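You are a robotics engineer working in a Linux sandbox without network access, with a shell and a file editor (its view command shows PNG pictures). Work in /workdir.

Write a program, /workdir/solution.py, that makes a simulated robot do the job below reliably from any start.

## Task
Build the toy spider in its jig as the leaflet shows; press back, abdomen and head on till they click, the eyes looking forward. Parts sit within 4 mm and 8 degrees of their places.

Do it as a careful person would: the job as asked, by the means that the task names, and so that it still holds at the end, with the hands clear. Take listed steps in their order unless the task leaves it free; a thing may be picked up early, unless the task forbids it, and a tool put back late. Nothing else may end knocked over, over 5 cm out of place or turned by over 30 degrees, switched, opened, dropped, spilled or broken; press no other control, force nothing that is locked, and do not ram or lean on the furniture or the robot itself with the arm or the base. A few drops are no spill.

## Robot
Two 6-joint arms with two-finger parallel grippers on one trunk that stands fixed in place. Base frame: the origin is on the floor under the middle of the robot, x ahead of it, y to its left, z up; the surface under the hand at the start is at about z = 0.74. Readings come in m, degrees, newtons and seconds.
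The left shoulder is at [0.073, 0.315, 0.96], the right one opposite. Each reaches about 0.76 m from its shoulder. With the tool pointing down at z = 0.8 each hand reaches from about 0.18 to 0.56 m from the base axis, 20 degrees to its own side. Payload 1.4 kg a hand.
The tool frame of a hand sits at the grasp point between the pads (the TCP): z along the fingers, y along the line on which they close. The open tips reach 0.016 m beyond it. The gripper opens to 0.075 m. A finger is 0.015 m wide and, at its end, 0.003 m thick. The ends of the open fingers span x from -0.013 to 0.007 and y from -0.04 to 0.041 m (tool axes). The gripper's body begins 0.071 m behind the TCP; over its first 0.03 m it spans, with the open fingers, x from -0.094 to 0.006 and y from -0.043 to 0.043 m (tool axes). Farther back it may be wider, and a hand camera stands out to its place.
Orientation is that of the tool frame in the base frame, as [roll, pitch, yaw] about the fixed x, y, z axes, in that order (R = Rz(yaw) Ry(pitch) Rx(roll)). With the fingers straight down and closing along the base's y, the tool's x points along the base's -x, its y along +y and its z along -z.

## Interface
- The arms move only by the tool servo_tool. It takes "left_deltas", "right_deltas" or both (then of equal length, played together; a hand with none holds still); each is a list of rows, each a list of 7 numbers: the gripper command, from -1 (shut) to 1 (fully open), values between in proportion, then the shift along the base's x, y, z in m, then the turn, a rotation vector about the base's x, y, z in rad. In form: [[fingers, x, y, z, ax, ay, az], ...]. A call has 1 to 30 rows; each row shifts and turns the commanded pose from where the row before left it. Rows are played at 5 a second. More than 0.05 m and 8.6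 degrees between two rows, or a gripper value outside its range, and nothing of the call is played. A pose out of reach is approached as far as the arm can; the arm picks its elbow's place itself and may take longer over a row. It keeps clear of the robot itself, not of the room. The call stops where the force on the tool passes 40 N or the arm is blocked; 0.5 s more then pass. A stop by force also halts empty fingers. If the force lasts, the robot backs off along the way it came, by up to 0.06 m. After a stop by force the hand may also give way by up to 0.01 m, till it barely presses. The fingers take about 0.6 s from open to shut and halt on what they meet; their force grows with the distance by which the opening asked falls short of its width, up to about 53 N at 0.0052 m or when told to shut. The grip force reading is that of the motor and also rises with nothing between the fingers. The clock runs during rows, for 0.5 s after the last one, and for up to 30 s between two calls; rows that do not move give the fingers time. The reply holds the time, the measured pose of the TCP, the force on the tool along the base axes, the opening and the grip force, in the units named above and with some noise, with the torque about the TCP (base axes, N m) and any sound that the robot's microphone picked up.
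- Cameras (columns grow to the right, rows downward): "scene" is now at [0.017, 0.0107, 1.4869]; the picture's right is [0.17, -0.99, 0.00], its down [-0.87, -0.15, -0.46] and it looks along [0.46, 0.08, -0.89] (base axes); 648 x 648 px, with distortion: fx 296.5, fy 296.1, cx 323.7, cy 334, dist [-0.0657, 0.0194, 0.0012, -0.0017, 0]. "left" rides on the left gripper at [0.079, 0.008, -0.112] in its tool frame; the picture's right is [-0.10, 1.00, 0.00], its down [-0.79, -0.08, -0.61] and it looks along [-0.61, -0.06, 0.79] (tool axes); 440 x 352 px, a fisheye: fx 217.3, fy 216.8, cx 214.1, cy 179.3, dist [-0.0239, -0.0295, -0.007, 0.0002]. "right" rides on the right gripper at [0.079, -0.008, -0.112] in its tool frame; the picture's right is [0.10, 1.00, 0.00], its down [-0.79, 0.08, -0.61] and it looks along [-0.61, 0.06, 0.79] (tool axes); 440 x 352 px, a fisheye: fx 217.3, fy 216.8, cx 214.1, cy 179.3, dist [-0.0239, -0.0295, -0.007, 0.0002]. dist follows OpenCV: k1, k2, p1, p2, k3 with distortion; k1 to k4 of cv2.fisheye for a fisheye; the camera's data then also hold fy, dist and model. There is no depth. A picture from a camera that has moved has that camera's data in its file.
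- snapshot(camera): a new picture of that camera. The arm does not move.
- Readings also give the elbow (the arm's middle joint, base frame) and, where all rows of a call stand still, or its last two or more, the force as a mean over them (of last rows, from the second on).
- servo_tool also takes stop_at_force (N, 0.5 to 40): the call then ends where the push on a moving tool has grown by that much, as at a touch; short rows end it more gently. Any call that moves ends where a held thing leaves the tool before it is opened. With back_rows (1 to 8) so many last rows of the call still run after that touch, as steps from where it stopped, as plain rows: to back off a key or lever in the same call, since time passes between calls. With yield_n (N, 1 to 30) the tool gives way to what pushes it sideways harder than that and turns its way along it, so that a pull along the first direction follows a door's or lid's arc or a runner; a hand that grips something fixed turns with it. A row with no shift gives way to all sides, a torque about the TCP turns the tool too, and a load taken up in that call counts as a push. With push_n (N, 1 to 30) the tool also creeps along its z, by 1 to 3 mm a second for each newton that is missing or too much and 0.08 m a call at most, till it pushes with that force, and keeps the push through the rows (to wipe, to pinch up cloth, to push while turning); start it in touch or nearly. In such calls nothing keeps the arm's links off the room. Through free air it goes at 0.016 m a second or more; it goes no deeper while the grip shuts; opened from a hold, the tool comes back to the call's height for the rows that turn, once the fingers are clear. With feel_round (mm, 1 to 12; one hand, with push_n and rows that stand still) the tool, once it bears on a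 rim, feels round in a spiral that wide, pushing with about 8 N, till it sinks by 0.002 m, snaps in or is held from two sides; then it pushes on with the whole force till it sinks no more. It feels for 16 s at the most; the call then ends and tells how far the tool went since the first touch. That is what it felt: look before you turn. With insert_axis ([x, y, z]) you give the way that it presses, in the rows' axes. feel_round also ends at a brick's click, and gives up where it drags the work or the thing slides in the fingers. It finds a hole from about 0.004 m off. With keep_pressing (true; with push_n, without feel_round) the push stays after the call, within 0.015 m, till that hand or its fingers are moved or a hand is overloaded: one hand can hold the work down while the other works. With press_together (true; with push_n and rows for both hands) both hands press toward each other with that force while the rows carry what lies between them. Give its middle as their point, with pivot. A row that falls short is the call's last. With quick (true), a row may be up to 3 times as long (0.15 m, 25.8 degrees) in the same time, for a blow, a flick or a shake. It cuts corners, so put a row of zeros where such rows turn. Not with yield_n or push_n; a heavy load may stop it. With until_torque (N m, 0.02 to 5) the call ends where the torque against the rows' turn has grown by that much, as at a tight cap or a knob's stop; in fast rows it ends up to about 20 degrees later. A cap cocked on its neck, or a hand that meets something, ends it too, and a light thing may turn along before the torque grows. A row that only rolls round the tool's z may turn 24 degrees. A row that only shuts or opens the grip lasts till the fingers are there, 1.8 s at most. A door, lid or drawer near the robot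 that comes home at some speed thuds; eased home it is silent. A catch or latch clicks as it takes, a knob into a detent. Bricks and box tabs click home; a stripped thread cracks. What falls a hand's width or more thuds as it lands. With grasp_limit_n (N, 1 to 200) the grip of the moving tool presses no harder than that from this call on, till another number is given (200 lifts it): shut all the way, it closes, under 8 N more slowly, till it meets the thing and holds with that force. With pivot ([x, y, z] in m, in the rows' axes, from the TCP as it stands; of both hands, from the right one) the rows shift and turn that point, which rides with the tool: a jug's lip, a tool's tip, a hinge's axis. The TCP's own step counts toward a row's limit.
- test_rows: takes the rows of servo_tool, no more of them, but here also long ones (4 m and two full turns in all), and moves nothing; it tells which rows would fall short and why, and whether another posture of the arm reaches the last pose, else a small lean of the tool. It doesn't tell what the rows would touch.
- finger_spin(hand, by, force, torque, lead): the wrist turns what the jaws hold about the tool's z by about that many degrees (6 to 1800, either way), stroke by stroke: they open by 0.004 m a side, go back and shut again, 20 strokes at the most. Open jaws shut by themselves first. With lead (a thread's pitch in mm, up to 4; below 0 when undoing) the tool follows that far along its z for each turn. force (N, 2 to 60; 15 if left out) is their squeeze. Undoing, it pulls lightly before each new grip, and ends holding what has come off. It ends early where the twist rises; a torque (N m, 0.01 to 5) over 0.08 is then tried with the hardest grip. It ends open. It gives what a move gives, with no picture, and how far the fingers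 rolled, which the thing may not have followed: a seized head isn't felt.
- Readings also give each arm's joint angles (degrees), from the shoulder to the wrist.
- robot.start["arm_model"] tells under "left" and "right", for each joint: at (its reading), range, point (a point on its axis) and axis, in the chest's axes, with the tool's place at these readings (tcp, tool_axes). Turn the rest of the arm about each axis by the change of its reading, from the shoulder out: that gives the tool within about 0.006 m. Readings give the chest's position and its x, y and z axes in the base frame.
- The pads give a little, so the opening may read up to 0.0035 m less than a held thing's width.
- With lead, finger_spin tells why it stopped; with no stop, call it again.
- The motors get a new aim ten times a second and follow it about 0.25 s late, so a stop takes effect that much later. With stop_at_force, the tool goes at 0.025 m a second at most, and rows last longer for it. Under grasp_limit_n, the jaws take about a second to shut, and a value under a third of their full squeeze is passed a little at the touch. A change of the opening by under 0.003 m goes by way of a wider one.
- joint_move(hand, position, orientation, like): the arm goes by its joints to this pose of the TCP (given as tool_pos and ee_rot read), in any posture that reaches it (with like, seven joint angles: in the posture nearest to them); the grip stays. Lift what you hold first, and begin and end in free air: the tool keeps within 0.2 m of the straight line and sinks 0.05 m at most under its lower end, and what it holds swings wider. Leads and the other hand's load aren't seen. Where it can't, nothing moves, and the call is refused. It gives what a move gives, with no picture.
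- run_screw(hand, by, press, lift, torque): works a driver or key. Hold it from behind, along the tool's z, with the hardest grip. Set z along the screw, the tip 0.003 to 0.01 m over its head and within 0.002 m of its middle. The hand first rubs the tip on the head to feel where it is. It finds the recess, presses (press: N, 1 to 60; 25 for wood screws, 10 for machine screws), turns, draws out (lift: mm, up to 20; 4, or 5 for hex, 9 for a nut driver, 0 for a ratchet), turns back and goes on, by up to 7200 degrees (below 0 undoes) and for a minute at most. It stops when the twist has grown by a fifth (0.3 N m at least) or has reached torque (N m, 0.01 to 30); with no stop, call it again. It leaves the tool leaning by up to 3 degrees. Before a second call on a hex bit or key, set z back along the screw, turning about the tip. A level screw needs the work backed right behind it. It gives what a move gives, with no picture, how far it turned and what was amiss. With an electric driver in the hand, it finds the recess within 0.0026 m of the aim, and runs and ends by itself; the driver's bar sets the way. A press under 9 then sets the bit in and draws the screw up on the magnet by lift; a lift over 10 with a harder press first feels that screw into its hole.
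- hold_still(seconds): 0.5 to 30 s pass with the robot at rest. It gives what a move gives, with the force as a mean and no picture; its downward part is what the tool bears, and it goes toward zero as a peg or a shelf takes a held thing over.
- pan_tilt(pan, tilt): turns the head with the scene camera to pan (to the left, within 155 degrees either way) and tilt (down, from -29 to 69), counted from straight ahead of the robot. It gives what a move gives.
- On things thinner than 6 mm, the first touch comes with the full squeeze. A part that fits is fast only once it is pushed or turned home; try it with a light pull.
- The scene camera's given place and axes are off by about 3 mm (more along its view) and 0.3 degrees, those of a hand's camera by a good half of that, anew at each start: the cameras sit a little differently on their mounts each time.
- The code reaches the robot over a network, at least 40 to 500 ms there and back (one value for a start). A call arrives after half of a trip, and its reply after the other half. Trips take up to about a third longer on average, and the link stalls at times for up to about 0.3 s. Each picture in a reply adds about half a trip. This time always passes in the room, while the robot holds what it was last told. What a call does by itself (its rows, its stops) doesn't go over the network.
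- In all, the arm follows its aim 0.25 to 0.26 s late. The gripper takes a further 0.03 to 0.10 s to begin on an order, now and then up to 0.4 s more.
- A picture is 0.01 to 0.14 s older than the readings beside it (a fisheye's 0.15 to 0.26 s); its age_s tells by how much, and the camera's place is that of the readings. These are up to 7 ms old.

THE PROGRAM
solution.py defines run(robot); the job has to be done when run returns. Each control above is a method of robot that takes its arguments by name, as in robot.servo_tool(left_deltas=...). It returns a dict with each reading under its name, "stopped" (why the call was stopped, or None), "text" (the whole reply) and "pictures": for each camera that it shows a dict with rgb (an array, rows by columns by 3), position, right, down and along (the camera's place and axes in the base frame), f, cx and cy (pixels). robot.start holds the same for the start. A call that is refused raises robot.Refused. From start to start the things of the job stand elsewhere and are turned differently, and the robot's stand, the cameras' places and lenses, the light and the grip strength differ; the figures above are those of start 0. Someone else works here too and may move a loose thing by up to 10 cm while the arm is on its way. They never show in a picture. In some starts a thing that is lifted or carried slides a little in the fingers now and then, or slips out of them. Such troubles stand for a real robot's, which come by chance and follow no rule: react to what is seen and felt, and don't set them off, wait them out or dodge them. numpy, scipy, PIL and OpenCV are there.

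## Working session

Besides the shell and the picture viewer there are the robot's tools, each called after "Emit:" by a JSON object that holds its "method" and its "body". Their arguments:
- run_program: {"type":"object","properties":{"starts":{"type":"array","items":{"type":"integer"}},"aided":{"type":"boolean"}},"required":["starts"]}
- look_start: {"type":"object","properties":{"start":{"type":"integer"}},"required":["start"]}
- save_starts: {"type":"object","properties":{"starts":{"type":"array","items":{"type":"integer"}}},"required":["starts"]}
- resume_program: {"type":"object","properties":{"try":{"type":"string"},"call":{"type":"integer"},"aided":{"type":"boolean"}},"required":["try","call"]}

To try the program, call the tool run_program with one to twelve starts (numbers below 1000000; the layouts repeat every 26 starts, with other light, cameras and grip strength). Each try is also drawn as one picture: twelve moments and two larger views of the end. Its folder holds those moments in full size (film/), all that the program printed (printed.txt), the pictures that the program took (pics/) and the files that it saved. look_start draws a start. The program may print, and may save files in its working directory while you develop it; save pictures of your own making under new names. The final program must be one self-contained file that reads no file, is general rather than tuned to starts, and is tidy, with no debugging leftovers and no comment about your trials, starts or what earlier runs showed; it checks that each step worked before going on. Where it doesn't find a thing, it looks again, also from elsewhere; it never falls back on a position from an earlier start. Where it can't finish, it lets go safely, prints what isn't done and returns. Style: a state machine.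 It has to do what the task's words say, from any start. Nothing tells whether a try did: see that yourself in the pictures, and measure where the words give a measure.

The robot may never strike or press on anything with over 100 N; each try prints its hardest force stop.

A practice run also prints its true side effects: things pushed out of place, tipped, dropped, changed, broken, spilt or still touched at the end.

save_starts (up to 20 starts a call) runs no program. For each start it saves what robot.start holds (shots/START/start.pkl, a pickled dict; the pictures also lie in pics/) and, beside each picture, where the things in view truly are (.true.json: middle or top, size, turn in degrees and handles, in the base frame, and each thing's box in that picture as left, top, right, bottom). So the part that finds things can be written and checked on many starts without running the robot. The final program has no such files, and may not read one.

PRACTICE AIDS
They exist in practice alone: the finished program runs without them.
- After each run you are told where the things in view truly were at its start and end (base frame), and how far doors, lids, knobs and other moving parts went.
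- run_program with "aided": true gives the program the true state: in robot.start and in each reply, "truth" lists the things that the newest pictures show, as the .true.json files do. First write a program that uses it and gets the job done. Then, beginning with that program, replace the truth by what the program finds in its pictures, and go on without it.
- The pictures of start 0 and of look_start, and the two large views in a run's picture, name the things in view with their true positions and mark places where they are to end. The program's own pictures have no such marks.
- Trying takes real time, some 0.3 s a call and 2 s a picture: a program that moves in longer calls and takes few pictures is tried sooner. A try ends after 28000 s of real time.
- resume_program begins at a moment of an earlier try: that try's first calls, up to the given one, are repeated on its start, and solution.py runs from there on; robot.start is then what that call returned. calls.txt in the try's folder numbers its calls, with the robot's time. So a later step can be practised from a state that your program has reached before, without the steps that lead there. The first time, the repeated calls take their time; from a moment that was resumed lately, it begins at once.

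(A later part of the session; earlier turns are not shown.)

```bash
cd /workdir && wc -l src/*.py && cat build.py
```

```text
    89 src/a_geo.py
    64 src/b_cam.py
   197 src/c_solid.py
    62 src/d_kin.py
    34 src/e1.py
    36 src/e2.py
    69 src/e3.py
    39 src/e4.py
   113 src/e_shapes.py
   215 src/f_fit.py
   202 src/g_arm.py
   184 src/h_plan.py
   197 src/i_bench.py
   300 src/j_job.py
    68 src/k0.py
    60 src/x0.py
    89 src/x1.py
    62 src/x2.py
    23 src/x3.py
    22 src/x4.py
    71 src/z_log.py
  2196 total
import sys,re,glob,os
"""build.py [final] [experiment file]"""
final='final' in sys.argv
parts=sorted(f for f in glob.glob('/workdir/src/[a-y]_*.py'))+[a for a in sys.argv[1:] if a.endswith('.py')]
s=''.join(open(f).read() for f in parts)
if final: s=''.join(l for l in s.splitlines(True) if not l.rstrip().endswith('# dbg')).rstrip()+'\n'
else: s+=open('/workdir/src/z_log.py').read()
compile(s,'solution.py','exec');open('/workdir/solution.py','w').write(s);print(len(s.splitlines()),'lines')
```

```bash
cd /workdir && cat src/a_*.py src/b_*.py src/c_*.py src/d_*.py src/e_*.py 2>/dev/null
```

```text
import collections
import enum
import itertools

import cv2
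import numpy as np
from scipy.optimize import linear_sum_assignment
from scipy.spatial import ConvexHull, cKDTree
from scipy.spatial.transform import Rotation

MM = 0.001
DEG = np.pi / 180
EX, EY, UP = np.eye(3)
HANDS = ("left", "right")


# ---------------------------------------------------------------- rigid motions

def unit(v):
    v = np.asarray(v, float)
    return v / np.maximum(np.linalg.norm(v, axis=-1, keepdims=True), 1e-12)


def rot(vector):
    return cv2.Rodrigues(np.asarray(vector, float))[0]


def rotvec(R):
    return Rotation.from_matrix(R).as_rotvec()


def pose(R=None, p=(0, 0, 0)):
    T = np.eye(4)
    if R is not None:
        T[:3, :3] = R
    T[:3, 3] = p
    return T


def upright(p, yaw=0.0):
    return pose(rot(UP * yaw), p)


def inv(T):
    return pose(T[:3, :3].T, -T[:3, :3].T @ T[:3, 3])


def apply(T, points):
    return np.asarray(points) @ T[:3, :3].T + T[:3, 3]


def shifted(T, d):
    return pose(T[:3, :3], T[:3, 3] + d)


def nudge(d):
    """The motion with shift d[:3] and rotation vector d[3:]."""
    return pose(rot(d[3:]), d[:3])


def twist(T):
    """The inverse of nudge."""
    return np.r_[T[:3, 3], rotvec(T[:3, :3])]


def heading(v):
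    return np.arctan2(v[1], v[0])


def level(angle):
    return np.array([np.cos(angle), np.sin(angle), 0.0])


def wrap(angle):
    return (angle + np.pi) % (2 * np.pi) - np.pi


def tilt(T):
    return np.arccos(np.clip(T[2, 2], -1, 1))


def thinned(points, cell):
    return points[np.unique((points / cell).round(), axis=0, return_index=True)[1]]


def norm(v):
    return np.linalg.norm(v, axis=-1)


# ---------------------------------------------------------------- pictures

class Picture:
    """A picture with its lens and the camera's pose.

    `pivot` is the frame about which that pose errs, and `hidden_by` lists the robot's own solids
    in the way; both are given in the camera's frame.
    """

    def __init__(self, data):
        self.rgb = np.asarray(data["rgb"], np.float32)
        self.focal = np.array([data["f"], data.get("fy", data["f"])])
        self.middle = np.array([data["cx"], data["cy"]])
        self.dist = np.asarray(data.get("dist", np.zeros(5)), float)
        self.fisheye = data.get("model") == "fisheye"
        axes = np.c_[data["right"], data["down"], data["along"]]
        self.pose = pose(Rotation.from_matrix(axes).as_matrix(), data["position"])
        self.pivot, self.hidden_by, self.maps = np.eye(4), [], {}

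    def project(self, points):
        """Pixels of points that are given in the camera's frame."""
        x, y, z = np.moveaxis(np.asarray(points), -1, 0)
        if self.fisheye:
            r = np.maximum(np.hypot(x, y), 1e-9)
            t = np.minimum(np.arctan2(r, z), 1.35)
            s = t * np.polyval(np.r_[self.dist[::-1], 1], t * t) / r
            u, v = x * s, y * s
        else:
            k1, k2, p1, p2, k3 = self.dist
            x, y = x / np.maximum(z, 1e-3), y / np.maximum(z, 1e-3)
            r2 = x * x + y * y
            s = 1 + r2 * (k1 + r2 * (k2 + r2 * k3))
            u = x * s + 2 * p1 * x * y + p2 * (r2 + 2 * x * x)
            v = y * s + p1 * (r2 + 2 * y * y) + 2 * p2 * x * y
        return np.stack([u, v], -1) * self.focal + self.middle

    def rays(self, pixels):
        """Unit directions, in the camera's frame, of some pixels."""
        flat = ((np.asarray(pixels, float) - self.middle) / self.focal).reshape(-1, 1, 2)
        undistort = cv2.fisheye.undistortPoints if self.fisheye else cv2.undistortPoints
        xy = undistort(flat, np.eye(3), self.dist)[:, 0]
        return unit(np.c_[xy, np.ones(len(xy))])

    def covers(self, pixels, margin=4):
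        rows, cols = self.rgb.shape[:2]
        inside = ((pixels > margin) & (pixels < np.array([cols, rows]) - 1 - margin)).all(-1)
        if self.fisheye:
            inside &= norm((pixels - self.middle) / self.focal) < 1.0 - margin / self.focal[0]
        return inside

    def tints(self, blur):
        if blur not in self.maps:
            self.maps[blur] = tint(cv2.GaussianBlur(self.rgb, (0, 0), blur))
        return self.maps[blur]

    @staticmethod
    def sample(image, pixels):
        count = pixels.size // 2
        grid = np.zeros((count // 1024 + 1, 1024, 2), np.float32)
        grid.reshape(-1, 2)[:count] = pixels.reshape(-1, 2)
        values = cv2.remap(image, grid, None, cv2.INTER_LINEAR, borderMode=cv2.BORDER_REPLICATE)
        return values.reshape((-1,) + image.shape[2:])[:count].reshape(pixels.shape[:-1] + image.shape[2:])


# ---------------------------------------------------------------- solids and their outlines

TABLE, WOOD, PURPLE, HOLE, ORANGE, BLACK, GREEN, WHITE, PAPER, ROBOT = range(10)
PALETTE = np.array([(172, 180, 148), (170, 128, 86), (85, 52, 112), (32, 18, 42), (200, 85, 32),
                    (48, 41, 37), (68, 122, 38), (195, 180, 160), (240, 231, 210), (48, 45, 38)], np.float32)


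def tint(rgb):
    """Brightness and two hues on a log scale, where light and colour cast only add constants."""
    r, g, b = np.moveaxis(np.log(rgb + 18.0), -1, 0)
    return np.stack([0.2 * (r + g + b), 1.3 * (r - g), 0.8 * (b - g)], -1)


TINTS = tint(PALETTE)


def ring(radius, z=0.0, n=48):
    a = (np.arange(n) + 0.5) * 2 * np.pi / n
    return np.c_[radius * np.cos(a), radius * np.sin(a), np.full(n, z)]


def box(xs, ys, zs):
    return np.array(list(itertools.product(xs, ys, zs)), float)


def drum(radius, z0, z1, n=48):
    return np.vstack([ring(radius, z0, n), ring(radius, z1, n)])


def ball(radius, z0=None, z1=None, n=16):
    """A ball about the origin, or its slice between two heights."""
    low = np.arcsin(max(-0.995, -1 if z0 is None else z0 / radius))
    high = np.arcsin(min(0.995, 1 if z1 is None else z1 / radius))
    angles = np.linspace(low, high, 2 + int((high - low) * n / (2 * np.pi)))
    return np.vstack([ring(radius * np.cos(a), radius * np.sin(a), n) for a in angles])


def facing(direction):
    """A rotation that takes z into the given direction."""
    axis = np.cross(UP, direction) + 1e-9 * EX
    return rot(unit(axis) * np.arctan2(norm(axis), direction[2]))


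def rod(a, b, radius):
    a, b = np.asarray(a, float), np.asarray(b, float)
    ends = np.vstack([ball(radius, z1=0), ball(radius, z0=0) + UP * norm(b - a)])
    return ends @ facing(b - a).T + a


class Solid:
    """A union of convex pieces, each (corners in mm, colour), sampled along all their edges."""

    def __init__(self, pieces, step=1.2):
        self.corners = np.vstack([corners for corners, _ in pieces]) * MM
        self.pieces, rows, first = [], [], 0
        for corners, colour in pieces:
            hull = ConvexHull(corners * MM)
            middle = (hull.min_bound + hull.max_bound) / 2
            planes = hull.equations[np.unique(hull.equations.round(6), axis=0, return_index=True)[1]]
            self.pieces.append((planes, colour, middle, norm(hull.points - middle).max()))
            for face, k in itertools.product(range(len(hull.simplices)), range(3)):
                other = hull.neighbors[face, k]
                n1, n2 = hull.equations[face, :3], hull.equations[other, :3]
                if other > face and n1 @ n2 < 1 - 1e-7:
                    i, j = hull.simplices[face, k - 1], hull.simplices[face, k - 2]
                    length = norm(corners[i] - corners[j])
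                    count = int(length / step + 0.75)
                    rows += [(first + i, first + j, (m + 0.5) / count, colour, *n1, *n2) for m in range(count)]
            first += len(corners)
        rows = np.array(rows)
        self.ends, self.share = rows[:, :2].astype(int), rows[:, 2:3]
        a, b = self.corners[self.ends[:, 0]], self.corners[self.ends[:, 1]]
        self.points, self.tangents = a + self.share * (b - a), unit(b - a)
        self.colours, self.n1, self.n2 = rows[:, 3].astype(int), rows[:, 4:7], rows[:, 7:]
        self.sharp = (self.n1 * self.n2).sum(1) < 0.85

    def edges(self, eye):
        """The samples that may lie on an outline seen from `eye`, and their outward directions."""
        sight = eye - self.points
        front1, front2 = (sight * self.n1).sum(1) > 0, (sight * self.n2).sum(1) > 0
        index = np.flatnonzero((front1 != front2) | (self.sharp & front1))
        sight, mean = unit(sight[index]), self.n1[index] + self.n2[index]
        across = unit(np.cross(self.tangents[index], sight))
        across *= np.sign((across * mean).sum(1, keepdims=True))
        smooth = unit(mean - sight * (mean * sight).sum(1, keepdims=True))
        return index, np.where(self.sharp[index, None], across, smooth)

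    def cast(self, eye, rays):
        """Distance and colour of the first piece that each ray meets."""
        depth, colours = np.full(len(rays), np.inf), np.full(len(rays), TABLE)
        for planes, colour, middle, radius in self.pieces:
            offset = middle - eye
            near = np.flatnonzero(offset @ offset - np.maximum(rays @ offset, 0) ** 2 < radius ** 2)
            if len(near):
                slope = rays[near] @ planes[:, :3].T + 1e-12
                t = -(planes[:, :3] @ eye + planes[:, 3]) / slope
                enter, leave = np.where(slope < 0, t, 0).max(1), np.where(slope > 0, t, np.inf).min(1)
                hit = (enter < leave) & (enter < depth[near])
                depth[near[hit]], colours[near[hit]] = enter[hit], colour
        return depth, colours

    def distance(self, points):
        """A lower bound of each point's distance from the solid, below zero inside it."""
        return np.min([(points @ p[:, :3].T + p[:, 3]).max(1) for p, _, _, _ in self.pieces], axis=0)


def cast(scene, rays):
    """Depth, colour and owner along rays; `scene` lists (solid, pose in the camera's frame)."""
    depth, colour, owner = np.full(len(rays), np.inf), np.full(len(rays), TABLE), np.full(len(rays), -1)
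    for number, (solid, T) in enumerate(scene):
        distance, met = solid.cast(inv(T)[:3, 3], rays @ T[:3, :3])
        nearer = distance < depth
        depth[nearer], colour[nearer], owner[nearer] = distance[nearer], met[nearer], number
    return depth, colour, owner


class Outline:
    """The colour edges that a solid at pose T (camera frame) should show among other solids."""

    def __init__(self, picture, solid, T, others=(), most=500):
        self.picture = picture
        eye = inv(T)[:3, 3]
        index, outward = solid.edges(eye)
        seen = np.flatnonzero(picture.covers(picture.project(apply(T, solid.points[index]))))
        seen = seen[np.linspace(0, len(seen) - 1, min(len(seen), 2 * most)).astype(int)]
        index, outward = index[seen], outward[seen]
        points = solid.points[index]
        outward = outward * (norm(points - eye) / picture.focal[0])[:, None]
        probes = np.vstack([points + k * outward for k in (-2.0, -0.5, 0.5, 3.0)])
        _, colour, owner = cast([(solid, T), *others], unit(apply(T, probes)))
        colour, owner = colour.reshape(4, -1), owner.reshape(4, -1)
        good = (colour[0] == colour[1]) & (colour[2] == colour[3]) & (colour[1] != colour[2])
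        good &= (owner[1] == 0) & (colour[2] != ROBOT)
        good &= (colour[1] == solid.colours[index]) | ((owner[2] == 0) & (colour[2] == solid.colours[index]))
        step = TINTS[colour[1]] - TINTS[colour[2]]
        good &= norm(step) > 0.2
        self.index, self.points, self.outward, self.step = index[good], points[good], outward[good], step[good]

    def __len__(self):
        return len(self.points)

    def normals(self, T):
        points = apply(T, self.points)
        along = np.cross(unit(points), self.outward @ T[:3, :3].T)
        tangent = unit(self.picture.project(points + along) - self.picture.project(points))
        return np.c_[tangent[:, 1], -tangent[:, 0]]

    def likeness(self, change):
        """How well changes of tint across the edges (samples x places x 3) suit the expected ones."""
        size = norm(self.step)[:, None]
        along = np.maximum((change * self.step[:, None]).sum(-1) / size, 0)
        return np.minimum(along / (0.7 * size), 1) * (along / (norm(change) + 1e-6)) ** 2

    def scores(self, poses, blur=1.5):
        """Mean likeness of the outline at each of many poses near its own."""
        if len(self) == 0:
            return np.zeros(len(poses))
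        image, results = self.picture.tints(blur), []
        for chunk in np.array_split(np.asarray(poses), 1 + len(poses) * len(self) // 200000):
            spots = []
            for side in (-1, 1):
                points = self.points + side * (1 + 0.8 * blur) * self.outward
                points = (chunk[:, :3, :3] @ points.T).transpose(2, 0, 1) + chunk[:, :3, 3]
                spots.append(self.picture.sample(image, self.picture.project(points)))
            results.append(self.likeness(spots[0] - spots[1]).sum(0) / (len(self) + 3))
        return np.concatenate(results)

    def match(self, T, reach):
        """Seek each edge within `reach` pixels of where pose T puts it."""
        uv, self.normal = self.picture.project(apply(T, self.points)), self.normals(T)
        if len(self) == 0:
            self.found, self.weight = uv, np.zeros(0)
            return
        offsets = np.arange(-int(2 * reach) - 6, int(2 * reach) + 7) * 0.5
        line = uv[:, None] + offsets[:, None] * self.normal[:, None]
        side = 0.6 * self.normal[:, None, ::-1] * (1, -1)
        profile = sum(self.picture.sample(self.picture.rgb, line + k * side) for k in (-1, 0, 1)) / 3
        tints, offsets = tint(profile), offsets[3:-3]
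        like = self.likeness(tints[:, :-6] - tints[:, 6:])
        slope = norm(profile[:, 1:-5] - profile[:, 5:-1])
        before, here, after = slope[:, :-2], slope[:, 1:-1], slope[:, 2:]
        like, offsets = like[:, 1:-1] * ((here >= before) & (here > after)), offsets[1:-1]
        best = (like * np.sqrt(here) * np.exp(-0.5 * (offsets / (reach + 0.5)) ** 2)).argmax(1)
        pick = np.arange(len(best)), best
        bend = np.maximum(2 * here[pick] - before[pick] - after[pick], 1e-6)
        offset = offsets[best] + np.clip(0.25 * (after[pick] - before[pick]) / bend, -0.5, 0.5)
        self.found = uv + offset[:, None] * self.normal
        self.weight = np.clip((like[pick] - 0.12) / 0.3, 0, 1)

    def misses(self, T):
        return ((self.picture.project(apply(T, self.points)) - self.found) * self.normal).sum(1)

    def hits(self, T):
        """How many samples were found where pose T puts them."""
        return np.count_nonzero((np.abs(self.misses(T)) < 1.0) & (self.weight > 0.2))


# ---------------------------------------------------------------- the arm's geometry

class Kinematics:
    """One arm: a turning base, three parallel joints, then two wrist joints whose axes meet."""

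    def __init__(self, start, hand):
        model = start["arm_model"][hand]
        chest = pose(np.array(start["chest axes"]).T, start["chest position"])
        self.used = [i for i, (low, high) in enumerate(model["range"]) if high > low]
        self.rest = np.array(model["at"])[self.used] * DEG
        self.limits = np.array(model["range"])[self.used] * DEG
        self.points = apply(chest, np.array(model["point"])[self.used])
        self.axes = unit(np.array(model["axis"])[self.used] @ chest[:3, :3].T)
        self.tool = chest @ pose(np.array(model["tool_axes"]).T, model["tcp"])
        self.tool[:3, :3] = rot(rotvec(self.tool[:3, :3]))
        p = self.points
        wrist = p[5] + self.axes[5] * ((p[4] - p[5]) @ self.axes[5])
        self.base, self.wrist = p[0], apply(inv(self.tool), wrist)
        self.shoulder = complex(norm((p[1] - p[0])[:2]), p[1, 2] - p[0, 2])
        self.links = norm(p[2] - p[1]), norm(p[3] - p[2]), norm(wrist - p[3])
        self.zero = self.angles(self.tool[None])[0][0]
        self.signs = np.sign(wrap(self.angles(self.forward(self.rest + 0.01)[0][None])[0][0] - self.zero))

    def forward(self, q):
        """The tool's pose, its Jacobian and the places of the joints."""
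        T, axes, points = np.eye(4), [], []
        for axis, point, turn in zip(self.axes, self.points, q - self.rest):
            axes.append(T[:3, :3] @ axis)
            points.append(apply(T, point))
            R = rot(axis * turn)
            T = T @ pose(R, point - R @ point)
        T = T @ self.tool
        return T, np.c_[np.cross(axes, T[:3, 3] - points), axes].T, np.array(points)

    def angles(self, poses):
        wrist = poses[:, :3, :3] @ self.wrist + poses[:, :3, 3] - self.base
        out = unit(wrist * (1, 1, 0))
        side = np.cross(UP, out)
        x, y, z = np.moveaxis(poses[:, :3, :3], -1, 0)
        pitch = np.arctan2(z[:, 2], (z * out).sum(1))
        a, b, c = self.links
        span = (wrist * out).sum(1) + 1j * wrist[:, 2] - c * np.exp(1j * pitch) - self.shoulder
        elbow = np.arccos(np.clip((np.abs(span) ** 2 - a * a - b * b) / (2 * a * b), -1, 1))
        upper = np.angle(span) + np.arctan2(b * np.sin(elbow), a + b * np.cos(elbow))
        return np.c_[heading(out.T), upper, elbow, pitch - upper + elbow, np.arcsin((z * side).sum(1).clip(-1, 1)),
                     np.arctan2((x * side).sum(1), (y * side).sum(1))], a + b - np.abs(span)

    def inverse(self, poses):
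        """Joint angles for one pose or many."""
        poses = np.asarray(poses)
        q = self.rest + self.signs * (self.angles(poses.reshape(-1, 4, 4))[0] - self.zero)
        middle = self.limits.mean(1)
        return (middle + wrap(q - middle)).reshape(poses.shape[:-2] + (6,))

    def margin(self, poses, offsets=0.0):
        """How far inside its reach each pose lies: degrees to a joint's end, or half the mm to full stretch."""
        poses = np.asarray(poses).reshape(-1, 4, 4)
        q = self.inverse(poses) - offsets
        ends = np.minimum(q - self.limits[:, 0], self.limits[:, 1] - q).min(1) / DEG
        return np.minimum(ends, self.angles(poses)[1] / (2 * MM))


# ---------------------------------------------------------------- the shapes of the kit and the hand (mm)

TABLE_Z = 0.74
TAB = 11 * MM                       # how far a leg's tab reaches into its socket
HIP = np.array([13.2, 0, 1.8])      # where a leg's thigh begins
LEAFLET_SIZE = np.array([140.0, 210, 265])      # how far it leans back, half its width, its height


def lathe(profile, n=48):
    return np.vstack([ring(radius, z, n) for radius, z in profile])


class Shape:
    """A kind of thing. `heart` is the point by which it is sought, `radius` its reach round that point."""

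    def __init__(self, name, pieces, colour=ROBOT, heart=(0, 0, 0), radius=0, step=1.2, round_=False, ankle=None):
        self.name, self.solid, self.colour, self.round = name, Solid(pieces, step), colour, round_
        self.heart, self.radius, self.is_leg = np.array(heart) * MM, radius * MM, ankle is not None
        self.ankle = ankle * MM if self.is_leg else None
        self.cloud = thinned(self.solid.points, 3 * MM)
        self.rests = (EY, -EY) if self.is_leg else (UP,)        # what points up when it is laid down

    def tipping_axis(self, rest, up):
        """The axis that turns one upward direction toward another; a leg turns over with its knee on top."""
        return unit(np.cross(rest, UP if self.is_leg else up) + 1e-6 * EX)


def leg_shape(name, colour, knee, ankle, foot):
    """A leg in the x-z plane; the origin is where its tab meets the hip plate."""
    knee, ankle, foot = (np.array([x, 0, z]) for x, z in (knee, ankle, foot))
    pieces = [box((-3.9, 15), (-3.1, 3.1), (0, 5.3)), box((-3.8, 3.8), (-3.1, 3.1), (-TAB / MM, 1)),
              rod(HIP, knee, 3), drum(7, -5.5, 5.5, 24)[:, (0, 2, 1)] + knee,
              rod(knee, ankle, 3), ball(3.9) + ankle, rod(ankle, foot, 2.7)]
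    return Shape(name, [(piece, colour) for piece in pieces], colour, knee, 7, 1.0, ankle=ankle)


def eyes(profile):
    """Two discs on the face of the head, which looks along x."""
    turns = [rot(UP * side * 26.7 * DEG) @ rot(EY * 70.8 * DEG) for side in (-1, 1)]
    return [lathe(profile, 24) @ R.T + (0, 0, 16.9) for R in turns]


def head_shape():
    pieces = [(lathe([(10.4, 0), (16.4, 10.3), (17.2, 18.7), (14.7, 26), (12, 29.5), (4, 33.2)]), GREEN), PEG_HOLE]
    pieces += [(disc, WHITE) for disc in eyes([(5.7, 16.2), (5.7, 17.3), (5.3, 18.2)])]
    pieces += [(disc, BLACK) for disc in eyes([(2.3, 18.2), (2.3, 18.7)])]
    return Shape("head", pieces, GREEN, (0, 0, 17.5), 17, 0.8)


def abdomen_shape():
    radii, heights = (10.7, 23, 25, 23.2, 18.7, 8.2), (0, 11.4, 24.7, 32.8, 41.5, 48)
    bands, pieces = (0, 14.8, 19.2, 26, 30.4, 37, 41.5, 48), [PEG_HOLE]
    for low, high, colour in zip(bands, bands[1:], itertools.cycle((ORANGE, BLACK))):
        levels = np.unique(np.clip(heights, low, high))
        pieces.append((lathe(zip(np.interp(levels, heights, radii), levels)), colour))
    return Shape("abdomen", pieces, ORANGE, (0, 0, 24), 25, round_=True)


def finger_shape(side):
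    """The gripping face lies at y = 0."""
    levels = [box((back, front), (side * 0.7, side * thick), (z,)) for z, back, front, thick in (
        (16, -5.9, 2.9, 2), (13, -10.4, 5.6, 2.6), (-5, -24.4, 4.7, 6.2), (-22, -37, 4.7, 11.7),
        (-42, -60, 4.7, 20.3), (-62, -60, 4.7, 28))]
    return Shape("finger", [(np.vstack(part), ROBOT) for part in (levels[:3], levels[2:4], levels[3:])], step=1.5)


SOCKETS = {angle: upright(level(angle * DEG) * 23 * MM + UP * 22.1 * MM, angle * DEG)
           for angle in (45, 75, 105, 135, -45, -75, -105, -135)}
SLOTS = [upright(np.array([-39.8, y, 22]) * MM) for y in (69, 23, -23, -69)]
PEG_HOLE = (drum(4.3, -0.02, 0.02, 24), HOLE)

SHORT_LEG = leg_shape("short leg", ORANGE, (33.1, 35.7), (60.2, 15.4), (72.1, -13.9))
LONG_LEG = leg_shape("long leg", BLACK, (40.0, 39.9), (73.2, 15.3), (87.9, -13.7))
BACK = Shape("back", [(lathe([(27.3, 0.3), (27.3, 10), (24.4, 15.4), (21, 18.8), (10.6, 23.7)], 64), BLACK)],
             BLACK, (0, 0, 8), 28, round_=True)
ABDOMEN, HEAD = abdomen_shape(), head_shape()
BELLY = Shape("belly", [(piece, PURPLE) for piece in (
    drum(32, 6, 22.1, 96), box((-64.3, 71.3), (-11.6, 11.6), (6, 18)), drum(12, 20, 29), drum(3.9, 20, 38, 16),
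    drum(3.9, 10, 27, 16) + (-53, 0, 0), drum(3.9, 10, 27, 16) + (60, 0, 0))]
    + [(apply(T, box((-4.43, 4.43), (-3.42, 3.42), (-0.02, 0.02)) * MM) / MM, HOLE) for T in SOCKETS.values()],
    PURPLE, (0, 0, 22), 32)
JIG = Shape("jig", [(piece, WOOD) for piece in (
    box((-105, 105), (-112, 112), (0, 6)), box((-71, -65.3), (-11, 11), (6, 12.4)),
    *(box(xs, (side * 12.5, side * 17.5), (6, 12.4)) for xs in ((-62, -43.5), (45.5, 69)) for side in (-1, 1)))],
    WOOD, step=4)
LEAFLET = Shape("leaflet", [(np.vstack([box((0, 2), (0,), (0,)) + LEAFLET_SIZE * (top, side, top)
                                        for top in (0, 1) for side in (-1, 1)]), PAPER)], PAPER, step=8)
RACK = Shape("rack", [(box((-60, 60), (-92, 92), (0, 5.1)), WOOD), (np.vstack(
    [drum(4, 0, 22, 16) + (x, y, 0) for x in (-53, -27.4) for y in (-85.8, 85.8)]), WOOD)], WOOD, (0, 0, 5), 75, 3)
FINGERS = {side: finger_shape(side) for side in (-1, 1)}
PALM = Shape("palm", [(piece, ROBOT) for piece in (
    box((-62, 7), (-40, 40), (-56, -72)), box((-94, 7), (-48, 48), (-68, -104)),
    drum(34, -205, -100, 12) + (-44.5, 0, 0))], step=8)
CAMERA = Shape("camera", [(rod((-15, 0, -135), (85, 0, -130), 9), ROBOT)] + [
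    (drum(11, -24, 0, 12) @ rot(-37.6 * DEG * EY).T + (79, y, -112.6), ROBOT) for y in (-8, 8)], step=8)


class Thing:
    """A shape at a pose in the room. That pose errs about `pivot`, which is given in the shape's frame."""

    def __init__(self, shape, T):
        self.shape, self.pose, self.pivot = shape, T, pose(p=shape.heart)
        self.base, self.place = None, None      # the rack or belly on which it sits, and its place there
        self.failed = []                        # the grasps that did not work on it

    @property
    def heart(self):
        return apply(self.pose, self.shape.heart)

    def seat(self, base, place):
        self.base, self.place, self.pose, self.pivot = base, place, base.pose @ place, np.eye(4)
```

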